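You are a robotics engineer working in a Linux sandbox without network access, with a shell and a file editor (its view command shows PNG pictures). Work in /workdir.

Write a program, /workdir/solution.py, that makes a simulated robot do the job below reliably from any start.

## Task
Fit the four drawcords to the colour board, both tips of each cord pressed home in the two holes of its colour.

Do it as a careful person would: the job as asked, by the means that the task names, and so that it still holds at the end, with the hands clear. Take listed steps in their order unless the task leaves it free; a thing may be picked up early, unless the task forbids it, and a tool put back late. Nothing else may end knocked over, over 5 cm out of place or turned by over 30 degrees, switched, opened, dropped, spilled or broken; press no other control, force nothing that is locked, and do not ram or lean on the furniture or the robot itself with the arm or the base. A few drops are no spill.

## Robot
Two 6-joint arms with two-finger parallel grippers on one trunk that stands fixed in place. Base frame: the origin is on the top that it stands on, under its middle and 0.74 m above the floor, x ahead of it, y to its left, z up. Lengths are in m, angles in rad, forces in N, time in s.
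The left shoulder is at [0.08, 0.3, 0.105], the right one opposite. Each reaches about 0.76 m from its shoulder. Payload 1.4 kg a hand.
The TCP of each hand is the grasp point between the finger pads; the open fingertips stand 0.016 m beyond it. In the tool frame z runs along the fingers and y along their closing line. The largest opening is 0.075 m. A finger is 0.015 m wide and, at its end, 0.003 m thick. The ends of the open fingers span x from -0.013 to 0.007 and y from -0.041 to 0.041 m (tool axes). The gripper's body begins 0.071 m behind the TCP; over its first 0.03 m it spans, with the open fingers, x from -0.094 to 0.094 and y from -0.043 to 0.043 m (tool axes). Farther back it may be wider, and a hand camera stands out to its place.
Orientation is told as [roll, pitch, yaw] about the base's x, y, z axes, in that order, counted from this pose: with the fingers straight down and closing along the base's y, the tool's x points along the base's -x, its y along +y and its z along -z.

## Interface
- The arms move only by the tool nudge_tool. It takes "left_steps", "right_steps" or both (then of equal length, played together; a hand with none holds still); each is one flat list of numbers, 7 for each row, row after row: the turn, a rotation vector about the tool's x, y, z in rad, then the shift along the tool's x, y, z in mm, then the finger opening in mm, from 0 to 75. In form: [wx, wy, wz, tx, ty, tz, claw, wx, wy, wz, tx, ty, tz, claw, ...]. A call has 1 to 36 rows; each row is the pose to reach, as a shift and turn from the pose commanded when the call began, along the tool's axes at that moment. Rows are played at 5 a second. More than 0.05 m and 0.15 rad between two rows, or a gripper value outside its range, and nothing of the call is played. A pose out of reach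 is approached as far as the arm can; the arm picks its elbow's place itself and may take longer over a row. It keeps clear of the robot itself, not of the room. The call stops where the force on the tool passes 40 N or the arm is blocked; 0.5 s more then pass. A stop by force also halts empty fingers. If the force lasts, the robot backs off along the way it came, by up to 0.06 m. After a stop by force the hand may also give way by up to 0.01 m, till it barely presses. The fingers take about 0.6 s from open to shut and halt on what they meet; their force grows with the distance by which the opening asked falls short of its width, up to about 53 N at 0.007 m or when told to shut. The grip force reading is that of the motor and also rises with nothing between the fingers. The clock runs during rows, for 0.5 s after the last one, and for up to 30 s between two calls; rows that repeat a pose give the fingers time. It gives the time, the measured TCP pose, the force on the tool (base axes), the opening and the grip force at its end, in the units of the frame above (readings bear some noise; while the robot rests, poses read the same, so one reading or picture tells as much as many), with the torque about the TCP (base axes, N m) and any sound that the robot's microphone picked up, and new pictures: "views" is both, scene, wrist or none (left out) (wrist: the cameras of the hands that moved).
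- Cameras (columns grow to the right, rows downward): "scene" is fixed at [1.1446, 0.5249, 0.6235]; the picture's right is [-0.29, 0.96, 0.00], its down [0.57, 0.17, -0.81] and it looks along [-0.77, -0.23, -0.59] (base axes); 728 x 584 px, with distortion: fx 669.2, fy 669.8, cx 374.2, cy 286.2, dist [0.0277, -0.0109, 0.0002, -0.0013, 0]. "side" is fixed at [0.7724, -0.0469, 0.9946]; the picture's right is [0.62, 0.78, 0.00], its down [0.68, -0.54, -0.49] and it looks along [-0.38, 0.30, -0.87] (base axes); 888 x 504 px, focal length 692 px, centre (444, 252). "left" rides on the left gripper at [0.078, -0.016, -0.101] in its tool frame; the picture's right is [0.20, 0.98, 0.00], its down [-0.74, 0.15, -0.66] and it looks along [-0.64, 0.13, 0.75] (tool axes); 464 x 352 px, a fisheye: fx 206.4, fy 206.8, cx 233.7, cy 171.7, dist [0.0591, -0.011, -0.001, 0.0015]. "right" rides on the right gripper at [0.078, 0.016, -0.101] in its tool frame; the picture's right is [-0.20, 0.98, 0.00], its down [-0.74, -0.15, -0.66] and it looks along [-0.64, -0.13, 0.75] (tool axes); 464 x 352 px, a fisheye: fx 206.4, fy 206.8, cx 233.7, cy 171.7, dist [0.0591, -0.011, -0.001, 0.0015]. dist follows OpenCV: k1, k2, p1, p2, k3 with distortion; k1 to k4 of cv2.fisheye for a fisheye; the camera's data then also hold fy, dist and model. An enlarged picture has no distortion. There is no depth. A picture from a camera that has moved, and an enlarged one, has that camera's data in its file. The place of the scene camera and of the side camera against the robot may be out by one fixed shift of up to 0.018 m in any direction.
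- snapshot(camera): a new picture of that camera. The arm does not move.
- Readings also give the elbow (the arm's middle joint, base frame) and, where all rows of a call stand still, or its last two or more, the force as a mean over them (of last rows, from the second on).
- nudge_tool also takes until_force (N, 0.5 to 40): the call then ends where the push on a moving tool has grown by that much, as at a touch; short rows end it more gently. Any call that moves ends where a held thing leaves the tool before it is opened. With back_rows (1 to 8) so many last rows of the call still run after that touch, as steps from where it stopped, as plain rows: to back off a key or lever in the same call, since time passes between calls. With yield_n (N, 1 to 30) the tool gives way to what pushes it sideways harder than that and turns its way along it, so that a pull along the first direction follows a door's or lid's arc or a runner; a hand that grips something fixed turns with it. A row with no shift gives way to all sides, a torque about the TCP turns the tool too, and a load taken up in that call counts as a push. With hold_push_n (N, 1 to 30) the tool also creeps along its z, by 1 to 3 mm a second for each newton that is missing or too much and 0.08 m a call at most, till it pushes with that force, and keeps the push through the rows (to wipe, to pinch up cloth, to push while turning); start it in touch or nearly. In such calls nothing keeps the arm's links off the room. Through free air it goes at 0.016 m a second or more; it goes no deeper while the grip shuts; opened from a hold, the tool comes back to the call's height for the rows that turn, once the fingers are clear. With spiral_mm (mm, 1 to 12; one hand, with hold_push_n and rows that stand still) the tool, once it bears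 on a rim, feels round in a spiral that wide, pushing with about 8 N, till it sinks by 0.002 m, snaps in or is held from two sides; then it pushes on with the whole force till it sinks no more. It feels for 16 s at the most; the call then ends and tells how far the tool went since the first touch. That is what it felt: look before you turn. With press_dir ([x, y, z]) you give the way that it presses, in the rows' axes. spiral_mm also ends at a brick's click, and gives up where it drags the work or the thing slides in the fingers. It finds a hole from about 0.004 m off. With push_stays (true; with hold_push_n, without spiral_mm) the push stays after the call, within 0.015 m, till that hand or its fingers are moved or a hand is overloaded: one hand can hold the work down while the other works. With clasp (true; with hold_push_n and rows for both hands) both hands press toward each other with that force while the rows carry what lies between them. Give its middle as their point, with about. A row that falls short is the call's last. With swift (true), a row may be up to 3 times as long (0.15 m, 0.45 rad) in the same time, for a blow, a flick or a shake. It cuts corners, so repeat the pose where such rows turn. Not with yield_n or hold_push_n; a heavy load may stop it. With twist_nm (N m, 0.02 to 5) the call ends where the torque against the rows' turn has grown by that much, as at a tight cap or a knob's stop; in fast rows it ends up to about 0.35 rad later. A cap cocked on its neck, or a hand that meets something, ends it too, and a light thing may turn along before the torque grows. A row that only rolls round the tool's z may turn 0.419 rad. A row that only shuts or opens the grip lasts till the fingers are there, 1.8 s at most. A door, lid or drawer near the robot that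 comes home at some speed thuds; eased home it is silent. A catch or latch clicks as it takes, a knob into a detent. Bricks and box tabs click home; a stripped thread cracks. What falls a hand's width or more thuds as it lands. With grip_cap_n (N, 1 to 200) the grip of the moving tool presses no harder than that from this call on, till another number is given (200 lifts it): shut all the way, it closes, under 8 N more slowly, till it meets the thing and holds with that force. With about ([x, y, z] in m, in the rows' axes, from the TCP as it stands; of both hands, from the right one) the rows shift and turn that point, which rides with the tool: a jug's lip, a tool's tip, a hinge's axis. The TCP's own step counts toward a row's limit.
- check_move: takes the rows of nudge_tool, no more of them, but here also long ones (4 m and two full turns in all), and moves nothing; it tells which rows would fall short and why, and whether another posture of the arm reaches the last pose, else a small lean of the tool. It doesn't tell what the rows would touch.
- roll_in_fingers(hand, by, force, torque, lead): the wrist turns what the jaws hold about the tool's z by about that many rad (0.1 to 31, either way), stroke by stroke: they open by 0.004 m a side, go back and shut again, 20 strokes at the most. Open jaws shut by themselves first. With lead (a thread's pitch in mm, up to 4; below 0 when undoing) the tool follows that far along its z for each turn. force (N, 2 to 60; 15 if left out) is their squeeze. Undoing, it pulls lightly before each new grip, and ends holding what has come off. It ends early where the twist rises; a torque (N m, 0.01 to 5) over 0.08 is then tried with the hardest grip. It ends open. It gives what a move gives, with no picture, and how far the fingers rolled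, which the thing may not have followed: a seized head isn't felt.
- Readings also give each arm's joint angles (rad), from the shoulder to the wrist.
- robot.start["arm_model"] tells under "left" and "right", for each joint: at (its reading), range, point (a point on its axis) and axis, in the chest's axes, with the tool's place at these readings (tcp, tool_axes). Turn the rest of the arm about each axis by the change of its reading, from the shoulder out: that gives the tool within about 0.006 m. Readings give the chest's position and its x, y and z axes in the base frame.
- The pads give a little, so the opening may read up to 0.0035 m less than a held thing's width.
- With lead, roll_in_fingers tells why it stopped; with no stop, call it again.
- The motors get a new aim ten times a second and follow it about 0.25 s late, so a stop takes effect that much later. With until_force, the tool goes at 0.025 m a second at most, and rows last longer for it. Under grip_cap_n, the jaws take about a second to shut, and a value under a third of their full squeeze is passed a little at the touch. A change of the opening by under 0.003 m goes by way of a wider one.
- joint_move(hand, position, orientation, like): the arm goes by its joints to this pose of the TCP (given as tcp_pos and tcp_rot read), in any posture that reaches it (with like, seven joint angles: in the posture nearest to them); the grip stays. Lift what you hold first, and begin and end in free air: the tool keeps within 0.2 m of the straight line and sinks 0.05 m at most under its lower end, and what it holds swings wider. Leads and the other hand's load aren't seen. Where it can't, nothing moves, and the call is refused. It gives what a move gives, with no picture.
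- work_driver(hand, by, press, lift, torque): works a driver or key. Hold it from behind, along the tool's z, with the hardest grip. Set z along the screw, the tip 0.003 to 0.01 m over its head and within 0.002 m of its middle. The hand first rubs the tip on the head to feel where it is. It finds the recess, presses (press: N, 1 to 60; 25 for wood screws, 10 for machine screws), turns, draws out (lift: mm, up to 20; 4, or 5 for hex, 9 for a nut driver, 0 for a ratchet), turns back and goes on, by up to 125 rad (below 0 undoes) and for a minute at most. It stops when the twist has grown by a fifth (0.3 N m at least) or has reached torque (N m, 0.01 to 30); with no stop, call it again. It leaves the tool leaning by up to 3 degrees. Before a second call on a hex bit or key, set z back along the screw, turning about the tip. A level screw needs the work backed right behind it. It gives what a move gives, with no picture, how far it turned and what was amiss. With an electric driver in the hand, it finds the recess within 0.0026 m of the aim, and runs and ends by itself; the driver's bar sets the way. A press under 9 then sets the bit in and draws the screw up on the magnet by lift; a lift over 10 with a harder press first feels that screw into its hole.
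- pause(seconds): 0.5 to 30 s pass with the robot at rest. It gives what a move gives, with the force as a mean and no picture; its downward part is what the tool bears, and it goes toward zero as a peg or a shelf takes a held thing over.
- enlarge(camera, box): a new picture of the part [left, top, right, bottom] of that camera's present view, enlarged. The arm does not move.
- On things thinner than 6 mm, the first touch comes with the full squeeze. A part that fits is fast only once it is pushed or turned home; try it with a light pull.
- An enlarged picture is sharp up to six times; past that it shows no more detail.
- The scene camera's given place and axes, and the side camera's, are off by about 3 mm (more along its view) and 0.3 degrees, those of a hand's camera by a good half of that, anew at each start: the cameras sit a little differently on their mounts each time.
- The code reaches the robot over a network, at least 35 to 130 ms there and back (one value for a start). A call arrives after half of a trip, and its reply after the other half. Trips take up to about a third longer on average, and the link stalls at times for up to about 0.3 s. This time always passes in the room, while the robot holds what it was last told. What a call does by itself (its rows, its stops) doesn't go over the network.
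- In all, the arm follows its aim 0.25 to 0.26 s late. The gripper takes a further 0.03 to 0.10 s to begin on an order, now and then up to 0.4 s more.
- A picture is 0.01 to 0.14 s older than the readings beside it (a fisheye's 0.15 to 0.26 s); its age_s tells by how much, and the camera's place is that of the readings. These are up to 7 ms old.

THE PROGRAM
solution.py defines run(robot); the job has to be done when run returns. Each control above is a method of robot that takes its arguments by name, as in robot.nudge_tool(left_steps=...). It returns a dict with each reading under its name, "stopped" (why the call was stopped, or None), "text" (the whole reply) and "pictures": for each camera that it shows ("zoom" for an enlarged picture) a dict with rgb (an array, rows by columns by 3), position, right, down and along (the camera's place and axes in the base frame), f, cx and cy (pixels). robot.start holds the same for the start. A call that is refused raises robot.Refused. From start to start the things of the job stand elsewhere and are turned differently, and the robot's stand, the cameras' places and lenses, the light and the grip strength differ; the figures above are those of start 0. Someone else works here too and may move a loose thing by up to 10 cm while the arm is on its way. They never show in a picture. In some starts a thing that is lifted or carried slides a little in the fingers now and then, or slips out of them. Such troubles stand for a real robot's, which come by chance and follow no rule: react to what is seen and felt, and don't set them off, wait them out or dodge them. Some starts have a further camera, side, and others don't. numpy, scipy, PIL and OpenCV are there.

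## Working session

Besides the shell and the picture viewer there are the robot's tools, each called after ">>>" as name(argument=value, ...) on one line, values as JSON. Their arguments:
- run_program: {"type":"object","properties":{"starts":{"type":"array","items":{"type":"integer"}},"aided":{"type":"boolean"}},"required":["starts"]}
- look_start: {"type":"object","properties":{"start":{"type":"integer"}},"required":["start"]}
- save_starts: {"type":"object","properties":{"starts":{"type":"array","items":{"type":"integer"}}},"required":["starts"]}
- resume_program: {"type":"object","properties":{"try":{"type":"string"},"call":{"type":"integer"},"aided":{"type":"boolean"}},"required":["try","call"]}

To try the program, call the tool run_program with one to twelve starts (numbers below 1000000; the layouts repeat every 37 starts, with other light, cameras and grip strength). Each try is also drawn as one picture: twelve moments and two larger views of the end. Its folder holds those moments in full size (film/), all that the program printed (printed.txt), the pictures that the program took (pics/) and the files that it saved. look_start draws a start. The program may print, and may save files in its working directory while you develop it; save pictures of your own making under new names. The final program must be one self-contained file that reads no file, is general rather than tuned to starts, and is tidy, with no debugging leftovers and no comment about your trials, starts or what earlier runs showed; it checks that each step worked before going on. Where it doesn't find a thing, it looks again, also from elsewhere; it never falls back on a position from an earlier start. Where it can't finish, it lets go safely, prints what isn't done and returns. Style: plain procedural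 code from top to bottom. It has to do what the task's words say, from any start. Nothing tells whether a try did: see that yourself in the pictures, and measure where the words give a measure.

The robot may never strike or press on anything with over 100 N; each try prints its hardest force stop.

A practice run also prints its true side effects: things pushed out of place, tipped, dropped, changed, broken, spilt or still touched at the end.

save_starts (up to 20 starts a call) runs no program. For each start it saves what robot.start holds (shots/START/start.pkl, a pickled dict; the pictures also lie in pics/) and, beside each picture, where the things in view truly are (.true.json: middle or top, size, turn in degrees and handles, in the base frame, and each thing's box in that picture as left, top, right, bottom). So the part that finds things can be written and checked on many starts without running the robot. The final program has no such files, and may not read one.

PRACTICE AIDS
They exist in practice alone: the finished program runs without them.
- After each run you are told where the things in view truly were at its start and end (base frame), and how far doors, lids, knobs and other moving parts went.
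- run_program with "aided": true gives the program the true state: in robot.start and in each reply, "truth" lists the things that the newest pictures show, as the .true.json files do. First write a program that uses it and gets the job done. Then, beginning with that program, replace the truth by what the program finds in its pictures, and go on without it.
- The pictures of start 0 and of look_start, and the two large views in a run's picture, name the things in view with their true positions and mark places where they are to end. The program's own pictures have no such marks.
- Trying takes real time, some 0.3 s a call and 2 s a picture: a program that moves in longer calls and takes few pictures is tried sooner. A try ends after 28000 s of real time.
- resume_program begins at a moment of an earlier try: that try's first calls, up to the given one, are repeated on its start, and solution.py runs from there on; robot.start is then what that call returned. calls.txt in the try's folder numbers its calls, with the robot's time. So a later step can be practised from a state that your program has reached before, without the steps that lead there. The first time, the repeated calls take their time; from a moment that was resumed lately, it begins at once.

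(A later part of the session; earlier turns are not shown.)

```bash
cd /workdir; cat src/p8_task.py | head -420
```

```text
# ---------------------------------------------------------------- looking for a cord

def free_holes(colour):
    return [k for k in (2 * colour, 2 * colour + 1) if k not in S.seated]


def lane(colour):
    """The free direction from a colour's inner hole in which its cord can lie until the second tip is taken."""
    hole, azimuths = HOLES[2 * colour + 1] * [1, 1, 0], np.arange(30, 81, 5) * DEG
    patch = np.stack(combinations(np.arange(.1, LANE + .01, .012), [-.02, 0, .02], [0]), 1)
    patch = hole + patch @ turn(UP, azimuths).transpose(0, 2, 1)
    cost = (azimuths - 68 * DEG) ** 2 + 10 * np.maximum(.02 - cell(S.open_table, patch).min(1), 0)
    cost += 10 * np.maximum(.025 - cKDTree(other_cords(colour)).query(patch)[0].min(1), 0)
    return azimuths[cost.argmin()]


def places_round(place, reach, heights, step=.003):
    span = np.arange(-reach, reach + step / 2, step)
    return np.stack(combinations(place[0] + span, place[1] + span, np.arange(*heights, step)), 1)


def close_views(place, radius):
    """Enlarged views of a place from the fixed cameras and, if it is near, from the hand's."""
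    views = list(S.fixed.values())
    if np.linalg.norm(camera_pose(S.q)[0] - place) < .33:
        views.append(hand_view())
    return [zoom for zoom in (enlarged(view, place, radius) for view in views) if zoom]


def viewpoint(place, azimuth, slope, nearest=.2):
    """Motor angles from which the hand's camera sees a place, as nearly as may be toward an azimuth at a slope from plumb."""
    turns, lean, distance, ahead, aside = combinations(np.arange(-105, 106, 15) * DEG, np.r_[-60:-15:10, 0:35:15] * DEG,
                                                       [nearest, nearest + .06], [-.5, -.2], [-.3, .1, .5])
    R = leaning(outward(place) + turns, lean)
    sight = apply(R, unit(np.c_[ahead, aside, np.ones(len(R))]))
    p = place - sight * distance[:, None] - R @ S.mount[0]
    q = motor_angles(p, R)
    rigid, soft = clearances(p, R, S.opening)
    astray = np.linalg.norm(sight - heading(azimuth) * np.sin(slope) + UP * np.cos(slope), axis=1)
    cost = 10 * (spare(q) < .04) + 10 * (rigid < .02) + 100 * (.03 - soft) + 2 * distance + 2 * astray + .3 * abs(aside - .1)
    return within_range(q[np.argmin(cost + .12 * abs(q - S.q).sum(1))])


def stand_back(aside=0.):
    """Draw the arm up and back, out of the cameras' way."""
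    out = outward(np.zeros(3))
    travel(reaching(turn(UP, out) @ [-.13, aside, .23], leaning(out + 3 * aside, 25 * DEG)))


def chart_cords(views):
    """Add to S.lying the places where these views show the cords that have no tip in the board."""
    places = table_grid()[S.open_table > -.01]
    places[:, 2] = surface(places) + CORD_RADIUS
    offsets = abs(places[:, None, :2] - HOLES[:, :2])
    printed = (np.linalg.norm(offsets, axis=2) < RING + .004) | (offsets < [.005, .045]).all(2) & (abs(places[:, 1:2]) < .045)
    for colour in range(4):
        for view in views if len(free_holes(colour)) == 2 else []:
            near = np.linalg.norm(places - view['position'], axis=1) < (.4 if view['camera'] == 'left' else 9)
            near = places[near & ~printed[:, 2 * colour:2 * colour + 2].any(1)]
            S.lying[colour] = np.r_[S.lying[colour], near[sample(colour_mask(view, colour), project(view, near), 0) > 0]]


def overview(aside=0.):
    stand_back(aside)
    views = fixed_views() + [hand_view()]
    tiles = [enlarged(view, np.array([*xy, 0]), .16) for view in views[:-1] for xy in ((-.22, -.05), (0, -.06), (.22, -.05), (.07, .16))]
    S.lying = [np.zeros((0, 3))] * 4
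    chart_cords([tile for tile in tiles if tile] + views[-1:])
    D_chart()  #D
    return views


def other_cords(colour):
    return np.concatenate([np.full((1, 3), 9.)] + [points for k, points in enumerate(S.lying) if k != colour])


def lies_on_board(colour):
    points = S.lying[colour]
    return len(np.unique(points[(abs(points[:, :2]) < BOARD_HALF - .006).all(1)], axis=0)) > 15


def length_needed(colour, places):
    """The least length of a cord on the board that passes through each place."""
    return sum(np.linalg.norm(places - HOLES[k] - UP * (SHOULDER + PIN_END), axis=1) if k in S.seated else places[:, 2] - .07
               for k in (2 * colour, 2 * colour + 1))


def trace_cords(views):
    """Set S.shapes to the places that these views, from different sides, show the cords on the board to fill."""
    places = np.stack(combinations(np.arange(-.22, .3, .004), np.arange(-.19, .28, .004), np.arange(.005, .21, .004)), 1)
    places = places[places[:, 2] > surface(places) + .003]
    colours = sorted({k // 2 for k in S.seated})
    hits, sights, shown = np.zeros((len(places), len(colours))), np.zeros((len(places), len(colours), 3)), np.zeros(len(places))
    for view in views if colours else []:
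        u, sight = project(view, places), places - view['position']
        ground = sample(view['pale'], u, 0)
        misses = np.stack([map_coordinates(cv2.distanceTransform(np.uint8(colour_mask(view, colour) == 0), cv2.DIST_L2, 3),
                                           u.T[::-1], order=0, cval=1e4) for colour in colours], 1)
        misses *= np.linalg.norm(sight, axis=1, keepdims=True) / view['f']
        hits += np.where(misses < .002, 1, -99 * (ground[:, None] & (misses > .003)))
        sights += (misses < .002)[..., None] * unit(sight)[:, None]
        shown += ((u > 0) & (u < view['label'].shape[::-1])).all(1)
        possible = (hits >= 0).any(1)
        places, hits, sights, shown = places[possible], hits[possible], sights[possible], shown[possible]
    filled = (hits >= np.maximum(2, .55 * shown[:, None])) & (np.linalg.norm(sights, axis=2) < .96 * hits)
    for colour, mask in zip(colours, filled.T):
        points = places[mask & (length_needed(colour, places) < CORD_LENGTH + .012)]
        groups = np.unique(np.floor(points / .008), axis=0, return_inverse=True)[1].ravel()
        if len(points) > 40:
            S.shapes[colour] = np.array([points[groups == i].mean(0) for i in range(groups.max() + 1)])


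def look_round(place):
    """Trace the cords on the board from three sides. Gives the wide views, and enlarged ones of what is near a place."""
    wide, close = [], []
    for azimuth in (50, -20, -95):
        travel(viewpoint(place, azimuth * DEG, 32 * DEG, .27))
        wide.append(hand_view())
        close.append(enlarged(wide[-1], place, .1))
        if len(wide) == 2:
            fixed = [enlarged(view, place + UP * .04, .15) for view in S.fixed.values()]
    wide, close = ([view for view in views + fixed if view] for views in (wide, close))
    trace_cords(wide)
    D_shapes(wide)  #D
    return wide, close


def examine(colour, place, azimuths):
    """The loose tips of a colour round a place, looked at toward one azimuth after another until their poses are sure.

    An azimuth of None leaves the arm where it is.
    """
    places = places_round(place, .069, (.006, max(place[2] + .02, .065)))
    places = places[(places[:, 2] > surface(places) + .002) & (places[:, 2] < np.maximum(surface(places) + .038, place[2] + .02))]
    views, tips = [], []
    for azimuth in azimuths:
        if azimuth is not None:
            travel(viewpoint(place, azimuth, 35 * DEG))
        views = [view for view in views if view['camera'] == 'left'] + close_views(place, .08)
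        tips = find_tips(views, colour, places, resting if colour in S.shapes else lying_flat)
        D_tips('examine', views, tips)  #D
        if any(map(seen_in_depth, tips)) or (azimuth is not None and not tips):
            break
    sure = []
    for tip in tips:
        if seen_in_depth(tip):
            sure.append(tip)
        elif colour not in S.shapes and tip.centre[2] < .009 and abs(tip.axis[2]) < .2:
            tip.axis = unit(tip.axis * [1, 1, 0])
            sure.append(tip)
    return sure or tips


def find_second_tip(colour):
    """The loose tip of a cord whose other tip is seated, or None."""
    wide, close = look_round(HOLES[2 * colour + 1] + [.03, .075, 0])
    places = S.shapes[colour]
    tips = [tip for tip in find_tips(close, colour, places, resting) if seen_in_depth(tip)]
    D_tips('second', close, tips)  #D
    for rough in [] if tips else find_tips(wide, colour, places, resting)[:2]:
        tips = tips or examine(colour, rough.centre, outward(rough.centre) + np.array([-70, 0, 70]) * DEG)
    tips = tips or locate(colour, overview())
    if tips:
        S.shapes[colour] = places[np.linalg.norm(places - tips[0].centre, axis=1) > .028]
    return tips[0] if tips else None


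def locate(colour, views):
    """The loose tips of a cord: by these views, then with the arm out of the way on either side, then from all round."""
    table = table_grid()[S.open_table > -.03]
    table[:, 2] = surface(table) + TIP_RADIUS
    axes = turn(UP, outward(np.zeros(3)))
    spots = [axes @ [*xy, 0] for xy in ((0, 0), (-.1, -.2), (.15, -.1), (.22, .1), (0, .2), (-.15, -.05))]
    for attempt in range(3 + len(spots)):
        if attempt > 2:
            travel(viewpoint(spots[attempt - 3], outward(spots[attempt - 3]), 20 * DEG))
            views = [hand_view()]
            chart_cords(views)
        elif attempt:
            views = overview(.13 * (-1) ** attempt)
        found = []
        for view in views:
            if view['camera'] != 'left':
                found += find_tips([view], colour, table, lying_flat)
            elif not found:
                found += find_tips([view], colour, table[np.linalg.norm(table - view['position'], axis=1) < .35], lying_flat)
        found.sort(key=lambda tip: tip.cost)
        D_tips('rough', [], found)  #D
        tips = []
        for _ in range(2):
            if found and len(tips) < 2:
                place = np.mean([tip.centre for tip in found if np.linalg.norm(tip.centre - found[0].centre) < .07], 0)
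                found = [tip for tip in found if np.linalg.norm(tip.centre - place) > .06]
                azimuths = [None] if tips else [None, *(outward(place) + np.array([0, 70, -70]) * DEG)]
                tips += examine(colour, place, azimuths)
        if tips:
            return tips[:2]
    return []


# ---------------------------------------------------------------- gripping

def stands(thing):
    return thing.axis[2] < -.5


def slant_of(axis):
    """The angle from the fingers to an axis in tool axes; positive where it runs off away from the camera."""
    return np.arctan2(-axis[..., 0], axis[..., 2])


def fingertip_gap(thing, p, R):
    """How far the fingertips, shut on a thing, are above the ground under it."""
    corners = [(p + R @ [x, side * thing.radius, .0155])[..., 2] for x in (-.005, .0055) for side in (-1, 1)]
    return np.min(corners, 0) - surface(thing.centre)


def grip_place(thing, R):
    """The TCP that puts the pads on the back of a tip's straight part, or on a cord, the fingertips just off the ground."""
    along = np.interp(abs(slant_of(thing.axis @ R)), np.array([34, 39, 55, 70]) * DEG, [-.006, -.0085, -.0085, -.003])
    p = thing.centre + (thing.radius == TIP_RADIUS) * along[..., None] * thing.axis - R @ PAD
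    return p + UP * np.clip(.0005 - fingertip_gap(thing, p, R), 0, .012)[..., None]


def grips(thing, slants):
    """Reachable, clear tool poses that take a tip or a piece of cord between the pads, each with a cost."""
    standing, limp = stands(thing), thing.radius == CORD_RADIUS
    most_skew = 22 if standing else 62 if limp and thing.colour not in S.shapes else 11
    opening, way = WIDE if standing or limp else OPEN, .06 if standing else .035
    turns, lean, tilt = combinations(np.arange(0, 360, 10) * DEG, np.arange(-50, 51, 5) * DEG, np.arange(-30, 31, 10) * DEG)
    R = turn(UP, np.arctan2(thing.axis[1], thing.axis[0]) + turns) @ turn([1, 0, 0], tilt) @ turn([0, 1, 0], -lean) @ np.diag([-1., 1, -1])
    slant, skew = slant_of(thing.axis @ R), np.arcsin(np.minimum(abs(R[:, :, 1] @ thing.axis), 1))
    p = grip_place(thing, R)
    back = unit(UP * (not standing) - R[:, :, 2] * (standing or limp))
    room = np.minimum(spare(motor_angles(p, R)), spare(motor_angles(p + way * back, R)))
    cost = (3 if standing else .5 if limp else 6) * skew ** 2 + (.5 if standing else 3) * tilt ** 2 + np.maximum(.2 - room, 0)
    keep = (slant > slants[0]) & (slant < slants[1]) & (skew < most_skew * DEG) & (room > .01)
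    p, R, back, slant, cost = p[keep], R[keep], back[keep], slant[keep], cost[keep]
    if not keep.any():
        return []
    for distance in np.linspace(0, way, 4):
        rigid, soft = clearances(p + distance * back, R, opening)
        cost += np.where(rigid > .0015, 20 * np.maximum(.005 - rigid, 0) + 15 * np.maximum(.01 - soft, 0), np.inf)
    ends = p[:, None] + np.stack(combinations([-.005, .007], [-opening / 2 - .003, opening / 2 + .003], [.016]), 1) @ R.transpose(0, 2, 1)
    edge = (abs(ends[..., :2]) - BOARD_HALF).max(2) + np.maximum(ends[..., 2] - BOARD_TOP, 0)
    cost += 50 * np.maximum(.008 - edge.min(1), 0) * (surface(thing.centre) == 0)
    own = S.lying[thing.colour]
    aside = np.linalg.norm(np.cross(own - thing.centre, thing.axis), axis=1) > 2 * thing.radius + .008
    for clutter, across in ((own[aside | limp], [-1, 1]), (other_cords(thing.colour), np.linspace(-1, 1, 7))):
        jaws = np.stack(combinations([-.002, .006], np.multiply(across, opening / 2 + .002), [.014]), 1)
        gap = cKDTree(clutter).query(p[:, None] + jaws @ R.transpose(0, 2, 1))[0].min(1)
        cost += 100 * np.maximum(.005 - gap, 0)
    for place, axes in S.failed:
        cost += .3 * (np.linalg.norm(p - place, axis=1) < .015) * (np.linalg.norm(rotvec(R @ axes.T), axis=1) < .25)
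    return [SimpleNamespace(thing=thing, p=p[i], R=R[i], back=back[i], way=way, opening=opening, slant=slant[i], cost=cost[i])
            for i in np.nonzero(np.isfinite(cost))[0]]


def seating_grip(tips):
    """The best grip from which one of these tips can go straight into a hole, or None."""
    options = [grip for tip in tips for grip in grips(tip, (14 * DEG, 43 * DEG))]
    for grip in options:
        grip.cost += 4 * (grip.slant - 32 * DEG) ** 2
    return min((grip for grip in options if grip.cost < 1.5), key=lambda grip: grip.cost, default=None)


def upright_grip(tip, hole):
    """The best grip on a tip on the board that needs little turning to press it into a hole, or None."""
    axis = np.array([-np.sin(32 * DEG), 0, np.cos(32 * DEG)])
    pose = seating_pose(SimpleNamespace(centre=PAD + .006 * axis, axis=axis), hole)
    options = [grip for grip in grips(tip, (10 * DEG, 46 * DEG)) if pose and grip.R[:, 1] @ pose.R[:, 1] > np.cos(55 * DEG)]
    for grip in options:
        grip.cost += 3 * (grip.slant - 30 * DEG) ** 2 + .3 * np.linalg.norm(rotvec(grip.R @ pose.R.T))
    return min(options, key=lambda grip: grip.cost, default=None)


def look_again(thing):
    """The thing as it is seen with the hand over it, placed for the hand's error there; None if it has gone."""
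    if thing.radius == CORD_RADIUS and thing.colour in S.shapes:
        tip = look_again(thing.tip)
        return tip and neck(tip)
    if thing.radius == CORD_RADIUS:
        view = hand_view()
        near = places_round(thing.centre, .012, (thing.centre[2], thing.centre[2] + .0005), .001)
        near = near[sample(view['label'], project(view, near), 0) == thing.colour + 1]
        return SimpleNamespace(**dict(vars(thing), centre=near.mean(0) - S.error)) if len(near) > 25 else None
    stay = near_to(thing.centre, thing.axis, *((.002, .07) if stands(thing) else ()))
    views = close_views(thing.centre, .03)
    tip = views and fit_tip(views, thing.colour, thing.centre, thing.axis, lambda c, a: stay(c, a) + resting(c, a) * (not stands(thing)))
    D_tips('again', views, [tip] if views else [])  #D
    if not views or tip.bare.max() > .35 or tip.proof.max() < (.1 if stands(thing) else .28):
        return None
    if np.linalg.norm(tip.centre - thing.centre) > .012 or tip.axis @ thing.axis < .96:
        return None
    tip.centre = tip.centre + tip.shifts[-1] * (views[-1]['camera'] == 'left') - S.error
    return tip


def neck(tip):
    """The piece of cord just behind a tip."""
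    return SimpleNamespace(colour=tip.colour, radius=CORD_RADIUS, centre=tip.centre - .026 * tip.axis, axis=tip.axis, tip=tip)


def take(grip):
    """Go to a grip, look once more, and close the fingers. Gives what is held, in tool axes, or None."""
    D_say('take', grip.thing.radius, 'slant', round(grip.slant / DEG), 'cost', round(grip.cost, 2), np.round(grip.R[:, 2], 2), mm(grip.p))  #D
    R, S.opening = grip.R, grip.opening
    arrived = travel(motor_angles(grip.p + grip.way * grip.back, R))
    thing = arrived and look_again(grip.thing)
    if not thing:
        return None
    p = grip_place(thing, R)
    low = fingertip_gap(thing, p, R) < .002
    # Beside the board the fingers come down wide of its edge and close in at the end.
    beside = (p - np.clip(p, [*-BOARD_HALF, -9], [*BOARD_HALF, 9])) * (surface(thing.centre) == 0)
    wide = unit(beside) * .006 * (np.linalg.norm(beside) < .028 and grip.opening == WIDE)
    if np.linalg.norm(creep(p + wide + .02 * grip.back, R)) > .0025:
        creep(p + wide + .015 * grip.back, R)
    if wide.any():
        straight(p + wide, R, .25, 0)
    straight(p - UP * .004 * low, R, .25)
    D_state('down', p)  #D
    if (hand()[0] - p) @ grip.back > .005:
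        straight(p + grip.way * grip.back, R, rest=0)
        return None
    if thing.radius == CORD_RADIUS:
        set_fingers(.0065)
    width = set_fingers(0 if thing.radius == TIP_RADIUS else PINCH)
    D_state('shut', p)  #D
    if abs(width - (.011 if thing.radius == TIP_RADIUS else .003)) > .0024:
        D_shot('missed', p, .08)  #D
        let_go(grip.back)
        return None
    tcp, R = hand()
    if low:
        tcp[2] = p[2]
    return SimpleNamespace(colour=thing.colour, centre=(thing.centre - tcp) @ R * [1, 0, 1],
                           axis=unit(thing.axis @ R * [1, 0, 1]), width=width)


def still_held(held):
    return abs(S.reply['left_opening'] - held.width) < .002


def ease():
    play([S.q + S.lag.mean(0)], .5)


def let_go(back=None):
    """Ease off, open the fingers a little and draw them away, backward unless told otherwise."""
    ease()
    set_fingers(OPEN)
    p, R = hand()
    straight(p + .07 * (-R[:, 2] if back is None else back), R, rest=0)


def lift(height):
    p, R = hand()
    straight(p * [1, 1, 0] + UP * height, R, .7, 0)


# ---------------------------------------------------------------- laying a cord where its tips can be gripped

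def cord_pieces(tip):
    """Short pieces of the cord that lies by this tip, flat on the table."""
    points = S.lying[tip.colour]
    distance = np.linalg.norm(points - tip.centre, axis=1)
    points = points[(distance > .05) & (distance < .2) & (abs(points[:, :2]) > BOARD_HALF + .02).any(1)]
    pieces = []
    for point in points:
        near = points[np.linalg.norm(points - point, axis=1) < .012]
        if len(near) < 7 or any(np.linalg.norm(piece.centre - point) < .012 for piece in pieces):
            continue
        spread, axes = np.linalg.eigh(np.cov(near.T))
        if spread[2] > 4 * spread[1] and np.linalg.norm(near.mean(0) - point) < .003:
            pieces.append(SimpleNamespace(colour=tip.colour, centre=near.mean(0), axis=axes[:, 2], radius=CORD_RADIUS))
    return pieces


def turned_over(tip, piece):
    """A tip as it comes to lie when its cord is turned over about a piece of it."""
    R = turn(unit(piece.axis * [1, 1, 0]), np.pi)
    centre = piece.centre + R @ (tip.centre - piece.centre)
    return SimpleNamespace(colour=tip.colour, centre=np.r_[centre[:2], TIP_RADIUS], axis=R @ tip.axis)


def laying_way(grip, tips):
    """The TCP's way down to a grip that lets the hanging tips land first and draws the rest of the cord out flat."""
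    hanging = [tip.centre - grip.p for tip in tips if tip is not grip.thing]
    away = (np.mean(hanging or [np.zeros(3)], 0) + .04 * tips[0].axis) * [1, 1, 0]
    height = .21 if grip.thing.radius == TIP_RADIUS else .165
    t = np.linspace(0, 1, 9)[:, None]
    return grip.p + away * (1 - np.sin(t * np.pi / 2)) + UP * (.003 + height * (1 - t))


def lay_out(grip, tips):
    """The way and the tool's axes that lay a gripped cord on free table with a tip easy to grip, and their cost; or None."""
    tip = grip.thing if grip.thing.radius == TIP_RADIUS else tips[0]
    span = np.arange(-.27, .28, .015)
    x, y, azimuth = combinations(span, span[span > 0], np.arange(-90, 91, 15) * DEG)
    goal = np.c_[x, y, x * 0 + TIP_RADIUS]
    cost = azimuth ** 2 * .3 + np.hypot(x, y)
    azimuth = azimuth + outward(goal)
    R = turn(UP, azimuth - np.arctan2(tip.axis[1], tip.axis[0]))
    shift = goal - R @ (tip.centre * [1, 1, 0] + UP * (TIP_RADIUS + surface(grip.thing.centre)))
    later = spare(motor_angles(goal + UP * .004, leaning(azimuth, 50 * DEG + 0 * azimuth)))
    cost += 3 * np.maximum(.25 - later, 0) + (later < .05)
    room = [spare(motor_angles(R @ grip.p + shift + UP * height, R @ grip.R)) for height in (0, .1)]
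    cost += np.maximum(.2 - np.min(room, 0), 0)
    patch = np.stack(combinations(np.arange(-.15, .041, .019), np.arange(-.025, .026, .0125), [0]), 1)
    patch = goal[:, None] + patch @ turn(UP, azimuth).transpose(0, 2, 1)
    others = np.array([other.centre for other in tips]) @ R.transpose(0, 2, 1) + shift[:, None]
    patch = np.concatenate([patch, others, (R @ grip.p + shift)[:, None]], 1)
    keep = (np.min(room, 0) > .02) & (cell(S.open_table, patch).min(1) > .03)
    off_board = (abs(patch[..., :2]) - BOARD_HALF).max(2).min(1)
    keep &= off_board > .025
    if not keep.any():
        return None
    cost = (cost + 10 * np.maximum(.05 - off_board, 0))[keep]
    cost += 30 * np.maximum(.035 - cKDTree(other_cords(tip.colour)).query(patch[keep])[0].min(1), 0)
```

```bash
cd /workdir; sed -n 420,900p src/p8_task.py
```

```text
    cost += 30 * np.maximum(.035 - cKDTree(other_cords(tip.colour)).query(patch[keep])[0].min(1), 0)
    best = cost.argsort()[:400]
    R, shift, cost, way = R[keep][best], shift[keep][best], cost[best], laying_way(grip, tips)
    for place in (*way[::2], grip.p - .07 * grip.R[:, 2]):
        rigid, soft = clearances(R @ place + shift + UP * .003, R @ grip.R, OPEN)
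        cost += 50 * np.maximum(.003 - rigid, 0) + 15 * np.maximum(.025 - soft, 0)
    i = cost.argmin()
    return SimpleNamespace(grip=grip, way=way @ R[i].T + shift[i], R=R[i] @ grip.R, cost=cost[i] + grip.cost)


def lay_down(plan, held):
    lift(HANGING)
    travel(reaching(np.r_[plan.way[0, :2], HANGING], plan.R), HANGING, pace=.7)
    if still_held(held):
        go(reaching(plan.way, plan.R), .5)
    let_go()
    D_shot('laid', plan.way[-1], .16)  #D


def put_down(held):
    """Lay a cord that hangs from a held tip on free table, or let go if there is none."""
    R, axis = leaning(0., 45 * DEG), np.array([1., 0, 0])
    tips = [SimpleNamespace(colour=held.colour, radius=TIP_RADIUS, centre=axis + UP * TIP_RADIUS + R[:, 1] * apart, axis=axis)
            for apart in (0, .045)]
    plan = still_held(held) and lay_out(SimpleNamespace(thing=tips[0], p=grip_place(tips[0], R) + UP * .003, R=R, cost=0), tips)
    if plan:
        lay_down(plan, held)
        S.failed.append((plan.way[-1], plan.R))
    else:
        let_go()


def crowded(tips):
    """Whether a cord's tips lie too close together for a finger to go between them."""
    return len(tips) > 1 and np.linalg.norm(tips[0].centre - tips[1].centre) < .021


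def shift_cord(tips):
    """Move a whole cord, by a tip or else by the cord near its middle. Tells whether a way to do so was found.

    A cord whose pins point upward is turned over on the way.
    """
    upturned = np.mean([tip.axis[2] for tip in tips]) > .1
    options = []
    for thing in tips + cord_pieces(tips[0]):
        limp, offsets = thing.radius == CORD_RADIUS, np.array([tip.centre for tip in tips]) - thing.centre
        flips = upturned and limp and abs(thing.axis @ unit(offsets.mean(0))) < .6
        for slants in ((30 * DEG, 150 * DEG), (-150 * DEG, -30 * DEG)):
            found = grips(thing, slants)
            for grip in found:
                rising = clearances(grip.p + UP * np.array([[.06], [.1], [.14]]), np.tile(grip.R, (3, 1, 1)), OPEN)[1]
                grip.cost += 15 * np.maximum(.015 - rising, 0).sum() + .5 * (1 + grip.R[2, 2]) - flips
                grip.cost += .7 - 4 * min(*np.linalg.norm(offsets, axis=1), .13) if limp else crowded(tips)
                grip.tips = [turned_over(tip, thing) for tip in tips] if flips else tips
            options += sorted(found, key=lambda grip: grip.cost)[:1]
    options.sort(key=lambda grip: grip.cost)
    plans = [plan for plan in (lay_out(grip, grip.tips) for grip in options[:10]) if plan]
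    if not plans:
        return False
    plan = min(plans, key=lambda plan: plan.cost)
    D_say('shift to', mm(plan.way[-1]), 'from', mm(plan.way[0]), 'cost', round(plan.cost, 2), plan.grip.tips is not tips)  #D
    held = take(plan.grip)
    S.failed.append((plan.grip.p, plan.grip.R))
    if held:
        lay_down(plan, held)
    return True


# ---------------------------------------------------------------- fitting a tip

def pin_of(held):
    return held.centre + PIN_END * held.axis


def pin_place(held):
    p, R = hand()
    return p + S.error + R @ pin_of(held)


def hand_for(held, place, R):
    """The TCP that puts a held tip's pin at a place."""
    return place - S.error - R @ pin_of(held)


def bring_pin(held, place, R, rest=2):
    return straight(hand_for(held, place, R), R, .4, rest)


def seating_pose(held, hole, before=None):
    """The tool's axes for pressing a held tip into a hole, or None. Stays near the given axes if any."""
    slant = slant_of(held.axis)
    azimuths, slack = combinations(np.arange(-180, 180, 5) * DEG, np.array([0, 1.5, 3, 5]) * DEG)
    R = leaning(azimuths, np.sign(slant) * slack - slant)
    p = HOLES[hole] - UP * (PIN_END - SHOULDER) - R @ pin_of(held)
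    room = np.minimum(spare(motor_angles(p, R)), spare(motor_angles(p + UP * .06, R)) + .03)
    rigid, soft = clearances(p, R, OPEN, hole // 2)
    cost = 100 * np.maximum(.004 - rigid, 0) + 10 * np.maximum(.015 - soft, 0) + 2 * slack + 20 * slack ** 2 + np.maximum(.25 - room, 0)
    cost += .3 * R[:, 0, 1] ** 2
    if before is not None:
        turned = np.linalg.norm(rotvec(R @ before.T), axis=1)
        cost += .2 * turned
    cost[(room < .03) | (rigid < -.003) | (R[:, 0, 2] < 0)] = np.inf
    i = cost.argmin()
    return SimpleNamespace(R=R[i], cost=cost[i]) if cost[i] < 100 else None


def beside_hole(hole, R):
    return HOLES[hole] * [1, .7, 1] - R[:, 2] * [.02, .02, 0]


def over_hole(held, hole, R):
    """The TCP that holds a tip over the board beside a hole."""
    return hand_for(held, beside_hole(hole, R) + UP * .018, R)


def draw_in(held, hole, R):
    """Let a held cord's other tip down at the far end of its lane, and lay the cord from there to its inner hole."""
    landing = HOLES[hole] * [1, 1, 0] + (LANE + .005) * heading(lane(held.colour))
    azimuth = outward(landing) - 10 * DEG
    start = landing + .05 * heading(azimuth) + UP * HANGING
    lift(HANGING)
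    travel(reaching(start, leaning(azimuth, 50 * DEG)), HANGING, pace=.7)
    if still_held(held):
        lift(HANGING - .04)
        end = over_hole(held, hole, R) + UP * .01
        glide(bow(hand()[0], (.25 * landing + .75 * end) * [1, 1.3, 0] + UP * .16, end), motor_angles(end, R))
    return still_held(held)


def push(held, place, R, force):
    """Send the pin to a depth of its own length under a place, and push on by a force. Gives how far down it is."""
    home = motor_angles(hand_for(held, place - UP * (PIN_END - SHOULDER), R), R)
    p, axes, _, _ = chain(home + errors().offset)
    per_newton = -jacobian(home + errors().offset, p + axes @ pin_of(held))[2] / STIFFNESS
    play([home + S.trail + force * per_newton], .15)
    return BOARD_TOP - pin_place(held)[2]


def aim(held, place, R, heights):
    """Bring the pin down over a place, correcting on the way until it is there."""
    for height in heights:
        creep(hand_for(held, place + UP * height, R), R)
        if height < .005 and np.linalg.norm((pin_place(held) - place)[:2]) < .0008:
            break
    S.trail = np.clip(S.command - S.q, -1.5 * LAG, 1.5 * LAG)


def look_in_hand(held):
    """Measure how the tip sits in the fingers, given how far out its pin stands."""
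    p, R = hand()
    views = close_views(p + R @ held.centre, .03)
    p, R = hand()
    p = p + S.error
    stay, pin = near_to(p + R @ held.centre, R @ held.axis, .003, .1), pin_place(held)

    def between_pads(centres, axes):
        misses = (centres - p) @ R[:, 1] / .0012, axes @ R[:, 1] / .03, (centres[:, 2] + PIN_END * axes[:, 2] - pin[2]) / .0015
        return stay(centres, axes) + .03 * sum(miss ** 2 for miss in misses)

    tip = fit_tip(views, held.colour, p + R @ held.centre, R @ held.axis, between_pads)
    D_tips('in hand', views, [tip], (held, p, R))  #D
    if tip.proof.max() > .15:
        held.centre, held.axis = (tip.centre - p) @ R, tip.axis @ R


def feel_board(held, place, R):
    """Touch the board with the pin, which tells how far out the pin stands."""
    aim(held, place, R, (.01,))
    for _ in range(2):
        depth = push(held, place, R, 5)
        D_say('touch', mm(depth), S.reply['left_force'])  #D
        held.centre = held.centre + (UP * (depth - GIVE)) @ R
        if depth < .007:
            break
    bring_pin(held, place + UP * .006, R)


def press_home(held, hole, R, offsets):
    """Try the pin at these offsets from where the hole is seen; once it sinks in, press till it snaps."""
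    S.snapped = False
    for k, offset in enumerate(offsets):
        place = HOLES[hole] + offset
        if k == 0:
            bring_pin(held, place + UP * .008, R)
            hand_view()
        aim(held, place, R, (.006, .004, .003, .003, .003))
        D_pin('aim', held, hole)  #D
        for force in (5, 12, 18, 25):
            depth = push(held, place, R, force)
            D_pin(f'press {force}', held, hole)  #D
            if S.snapped or depth < GIVE + .0015:
                break
        if S.snapped or not still_held(held) or depth > GIVE + .0015:
            break
        bring_pin(held, place + UP * .005, R, rest=0)
    return S.snapped


def seat(held, hole, R):
    """Seat a tip that is held near its hole; looks and feels anew after a miss."""
    ring = heading(np.arange(6) * 60 * DEG)
    for offsets in ([0], [0, *ring * .0022], [0, *ring * .004]):
        straight(over_hole(held, hole, R), R, .4, 0)
        if not still_held(held):
            return False
        feel_board(held, beside_hole(hole, R), R)
        look_in_hand(held)
        pose = still_held(held) and seating_pose(held, hole, R)
        if not pose:
            return False
        R = pose.R
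        D_say('seating', hole, np.round(R[:, 2], 2), round(pose.cost, 2))  #D
        if press_home(held, hole, R, offsets):
            S.seated.add(hole)
            return True
        ease()
        bring_pin(held, pin_place(held) * [1, 1, 0] + UP * (BOARD_TOP + .012), R)
    return False


def fit_first(held):
    """Seat the tip by which a cord is held in its inner hole, with the other left lying in its lane."""
    hole = 2 * held.colour + 1
    pose = seating_pose(held, hole)
    if not (pose and draw_in(held, hole, pose.R) and seat(held, hole, pose.R)):
        put_down(held)
        return False
    let_go()
    S.lying[held.colour] = np.zeros((0, 3))
    guess_shape(held.colour)
    return True


def swing_to(held, p, R):
    """Take a tip whose cord is fast at the other end to a pose, by way of the air over that end if it has far to go or turn."""
    fast = HOLES[free_holes(held.colour)[0] ^ 1]
    start, goal = hand()[0], reaching(p, R)
    if np.linalg.norm(p - start) < .13 and abs(goal - S.q)[5] < 1.2 and min(p[1], start[1]) > BOARD_HALF[1]:
        glide(bow(start, (start + p) / 2 + UP * .06, p), goal)
        return
    if abs(goal - S.q)[5] < .9 and abs(start[0] - fast[0]) < .035 and 0 < start[1] - fast[1] < .1 and p[1] < 0:
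        raised = np.r_[start[:2], p[2]]
        glide(np.r_[np.linspace(start, raised, 4)[1:], bow(raised, (raised + p) / 2 - [.09, 0, 0], p)], goal)
        return
    top = fast + [0, .01, .16]
    above = motor_angles(top, leaning(outward(top) + 25 * DEG, 45 * DEG))
    glide(bow(start, np.r_[start[:2], top[2] - .015], top), np.r_[above[:5], (2 * S.q[5] + goal[5]) / 3])
    glide(np.linspace(top, top, 5), np.r_[above[:5], (S.q[5] + 3 * goal[5]) / 4])
    glide(bow(top, np.r_[p[:2], top[2] - .03], p), goal)


def resting_pose(colour, centre, axis):
    """The tool's pose that lays a tip, held so, at the end of its lane, with a cost; or None."""
    if 2 * colour in S.seated:
        return None
    direction, slant = lane(colour), slant_of(axis)
    azimuths = np.arange(-20, 101, 10) * DEG
    R = laying(azimuths, slant)
    p = HOLES[2 * colour + 1] * [1, 1, 0] + LANE * heading(direction) + UP * (TIP_RADIUS + .002) - R @ centre
    room = np.minimum(spare(motor_angles(p, R)), spare(motor_angles(p + UP * .04, R)))
    rigid, soft = clearances(p + UP * .002, R, OPEN, colour)
    cost = .4 * (azimuths + .2) ** 2 + 3 * np.maximum(.15 - room, 0) + 100 * np.maximum(.003 - rigid, 0) + 5 * np.maximum(.015 - soft, 0)
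    cost[(room < 0) | (rigid < -.005)] = np.inf
    i = cost.argmin()
    return SimpleNamespace(p=p[i], R=R[i], cost=cost[i]) if np.isfinite(cost[i]) else None


def lay_in_lane(held):
    """Lay a cord's second tip flat at the end of its lane, and let go."""
    pose = still_held(held) and resting_pose(held.colour, held.centre, held.axis)
    if pose:
        swing_to(held, pose.p + UP * .015, pose.R)
        straight(pose.p, pose.R, .3)
    let_go()
    guess_shape(held.colour)
    return bool(pose)


def moving_grip(tip):
    """The best grip by which a cord's second tip can be laid in its lane, or None."""
    options = []
    for thing in (tip, neck(tip)):
        for slants in ((40 * DEG, 130 * DEG), (-125 * DEG, -55 * DEG)):
            options += sorted(grips(thing, slants), key=lambda grip: grip.cost)[:15]
    for grip in options:
        pose = resting_pose(tip.colour, (grip.thing.centre - grip.p) @ grip.R, grip.thing.axis @ grip.R)
        grip.cost += .3 * (grip.thing is not tip) + (pose.cost if pose else np.inf)
    return min((grip for grip in options if grip.cost < 3), key=lambda grip: grip.cost, default=None)


def fit_second(held, hole):
    """Seat a cord's second tip; if that fails, it is laid back in its lane."""
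    pose = seating_pose(held, hole)
    if pose:
        swing_to(held, over_hole(held, hole, pose.R), pose.R)
    if not (pose and seat(held, hole, pose.R)):
        lay_in_lane(held)
        return False
    let_go()
    guess_shape(held.colour)
    return True


def take_seated(hole, rise=0.):
    """Grip a tip that stands in a hole; it counts as loose from then on. Gives what is held, or None."""
    colour, centre = hole // 2, HOLES[hole] + UP * (SHOULDER + rise)
    S.seated.remove(hole)
    S.shapes[colour] = S.shapes[colour][np.linalg.norm(S.shapes[colour] - centre, axis=1) > .028]
    grip = upright_grip(SimpleNamespace(colour=colour, radius=TIP_RADIUS, centre=centre, axis=-UP), hole)
    if not grip:
        return None
    held = take(grip)
    S.failed.append((grip.p, grip.R))
    return held


def pull_out(hole):
    """Draw a cord's only seated tip out of the board again. Gives what is held, or None."""
    held = take_seated(hole)
    if held:
        p, R = hand()
        straight(p + UP * .04, R, .25)
        if still_held(held):
            S.popped = False
            del S.shapes[held.colour]
            return held
        let_go()
    S.seated.add(hole)
    return None


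def press_again(hole, rise):
    """Press home a tip that a tug at its cord has raised in its hole."""
    held = take_seated(hole, rise)
    if held:
        S.trail = S.lag.mean(0)
        push(held, pin_place(held) * [1, 1, 0] + UP * BOARD_TOP, hand()[1], 15)
        D_pin('pressed again', held, hole)  #D
        let_go()
    S.seated.add(hole)


# ---------------------------------------------------------------- the job

def start_cord(colour, misses):
    """Seat a loose cord's first tip, or else bring that nearer: clear the board of another cord, or shift this one.

    Tells whether it got on; None if there is no way to.
    """
    views = overview()
    for other in range(4):
        tips = locate(other, views) if other != colour and lies_on_board(other) and S.cleared.count(other) < 3 else []
        if tips and shift_cord(tips):
            S.cleared.append(other)
            return True
    tips = locate(colour, views)
    if not tips:
        return None
    grip = seating_grip(tips)
    if (not grip or misses > (0 if crowded(tips) else 1)) and shift_cord(tips):
        return True
    if not grip:
        return None
    held = take(grip)
    S.failed.append((grip.p, grip.R))
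    return bool(held) and fit_first(held)


def finish_cord(colour, hole, shift):
    """Seat a cord's second tip, or else lay it where it is easier to grip.

    Tells whether it got on; None if there is no way to.
    """
    tip = find_second_tip(colour)
    grip = tip and seating_grip([tip])
    other = tip and (shift or not grip or grip.cost > .8) and moving_grip(tip)
    if other and grip and not shift and other.cost > grip.cost + .3:
        other = None
    if not (other or grip):
        return None
    held = take(other or grip)
    S.failed.append(((other or grip).p, (other or grip).R))
    return bool(held) and (lay_in_lane(held) if other else fit_second(held, hole))


def fit_cord(colour):
    """Work on one cord until both its tips are in, or until no way is left.

    If the second tip cannot be had, the first is drawn out and the cord laid out anew.
    """
    misses = 0
    for _ in range(14):
        holes = free_holes(colour)
        if not holes:
            return
        if len(holes) == 2:
            got_on = start_cord(colour, misses)
            if got_on is None:
                return
        else:
            got_on = finish_cord(colour, holes[0], misses > 1) if misses < 4 else None
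            if got_on is None:
                held = pull_out(holes[0] ^ 1)
                got_on = bool(held) and fit_first(held)
        misses = 0 if got_on else misses + 1
        if S.popped:
            return


def rise_of(hole, views):
    """How much higher the views show a hole's tip to stand than one that is pressed home; infinite if it is not in the hole."""
    colour, home = hole // 2, HOLES[hole] + UP * SHOULDER
    stay = near_to(home, -UP, .003, .05)
    tip = fit_tip(views, colour, home, -UP, lambda centres, axes: stay(centres, axes) + 200 * np.maximum(home[2] - .0005 - centres[:, 2], 0))
    mouth = HOLES[hole] + np.concatenate([heading(np.arange(8) * np.pi / 4) * radius for radius in (.001, .003)])
    hidden = max((sample(view['label'], project(view, mouth), 0) == colour + 1).mean() for view in views)
    D_tips(f'check {hole} {hidden:.2f} {mm(tip.centre[2] - home[2])}', views, [tip])  #D
    there = hidden > .85 and tip.bare.max() < .2 and (abs(tip.centre - home) < .0035).all()
    return tip.centre[2] - home[2] if there else np.inf


def check_board():
    """Look at every tip that was heard to snap in: one that is out counts as loose again, one that stands proud is pressed anew."""
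    while True:
        S.popped, S.proud = False, {}
        views = look_round(UP * .03)[1]
        for hole in sorted(S.seated):
            S.seated.remove(hole)
            rise = rise_of(hole, views)
            if rise < np.inf:
                S.seated.add(hole)
            if PROUD < rise < np.inf:
                S.proud[hole] = rise
        S.shapes = {colour: shape for colour, shape in S.shapes.items() if len(free_holes(colour)) < 2}
        hole = next((hole for hole in S.proud if S.pressed.count(hole) < 3), None)
        if hole is None:
            return
        S.pressed.append(hole)
        press_again(hole, S.proud[hole])


def fit_all():
    """Fit one cord after another, and check the whole board after each."""
    failures = [0] * 4
    for _ in range(20):
        # The hand leans toward the board's green end when it presses, so the far colours go first.
        waiting = [colour for colour in (3, 2, 1, 0) if free_holes(colour) and failures[colour] < 4]
        if not waiting:
            break
        colour = min(waiting, key=lambda colour: failures[colour] // 2)
        fit_cord(colour)
        check_board()
        failures[colour] += bool(free_holes(colour))
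    stand_back()


def run(robot):
    begin(robot)
    try:
        if find_board() and survey():
            fit_all()
        else:
            print('The colour board was not found.')
    except robot.Refused as refusal:
        print(f'The robot refused a call: {refusal}')
        robot.nudge_tool(left_steps=[0, 0, 0, 0, 0, 0, OPEN * 1000] * 4 + [0, 0, 0, 0, 0, -40, OPEN * 1000])
    for colour, name in enumerate(COLOURS):
        if free_holes(colour):
            print(f"Not done: {len(free_holes(colour))} of the {name} cord's tips are not in the board.")
    for hole in S.proud:
        print(f'Not done: a tip of the {COLOURS[hole // 2]} cord is in its hole but not pressed fully home.')
    if len(S.seated) == len(HOLES) and not S.proud:
        print('Done: all four cords are fitted.')
```

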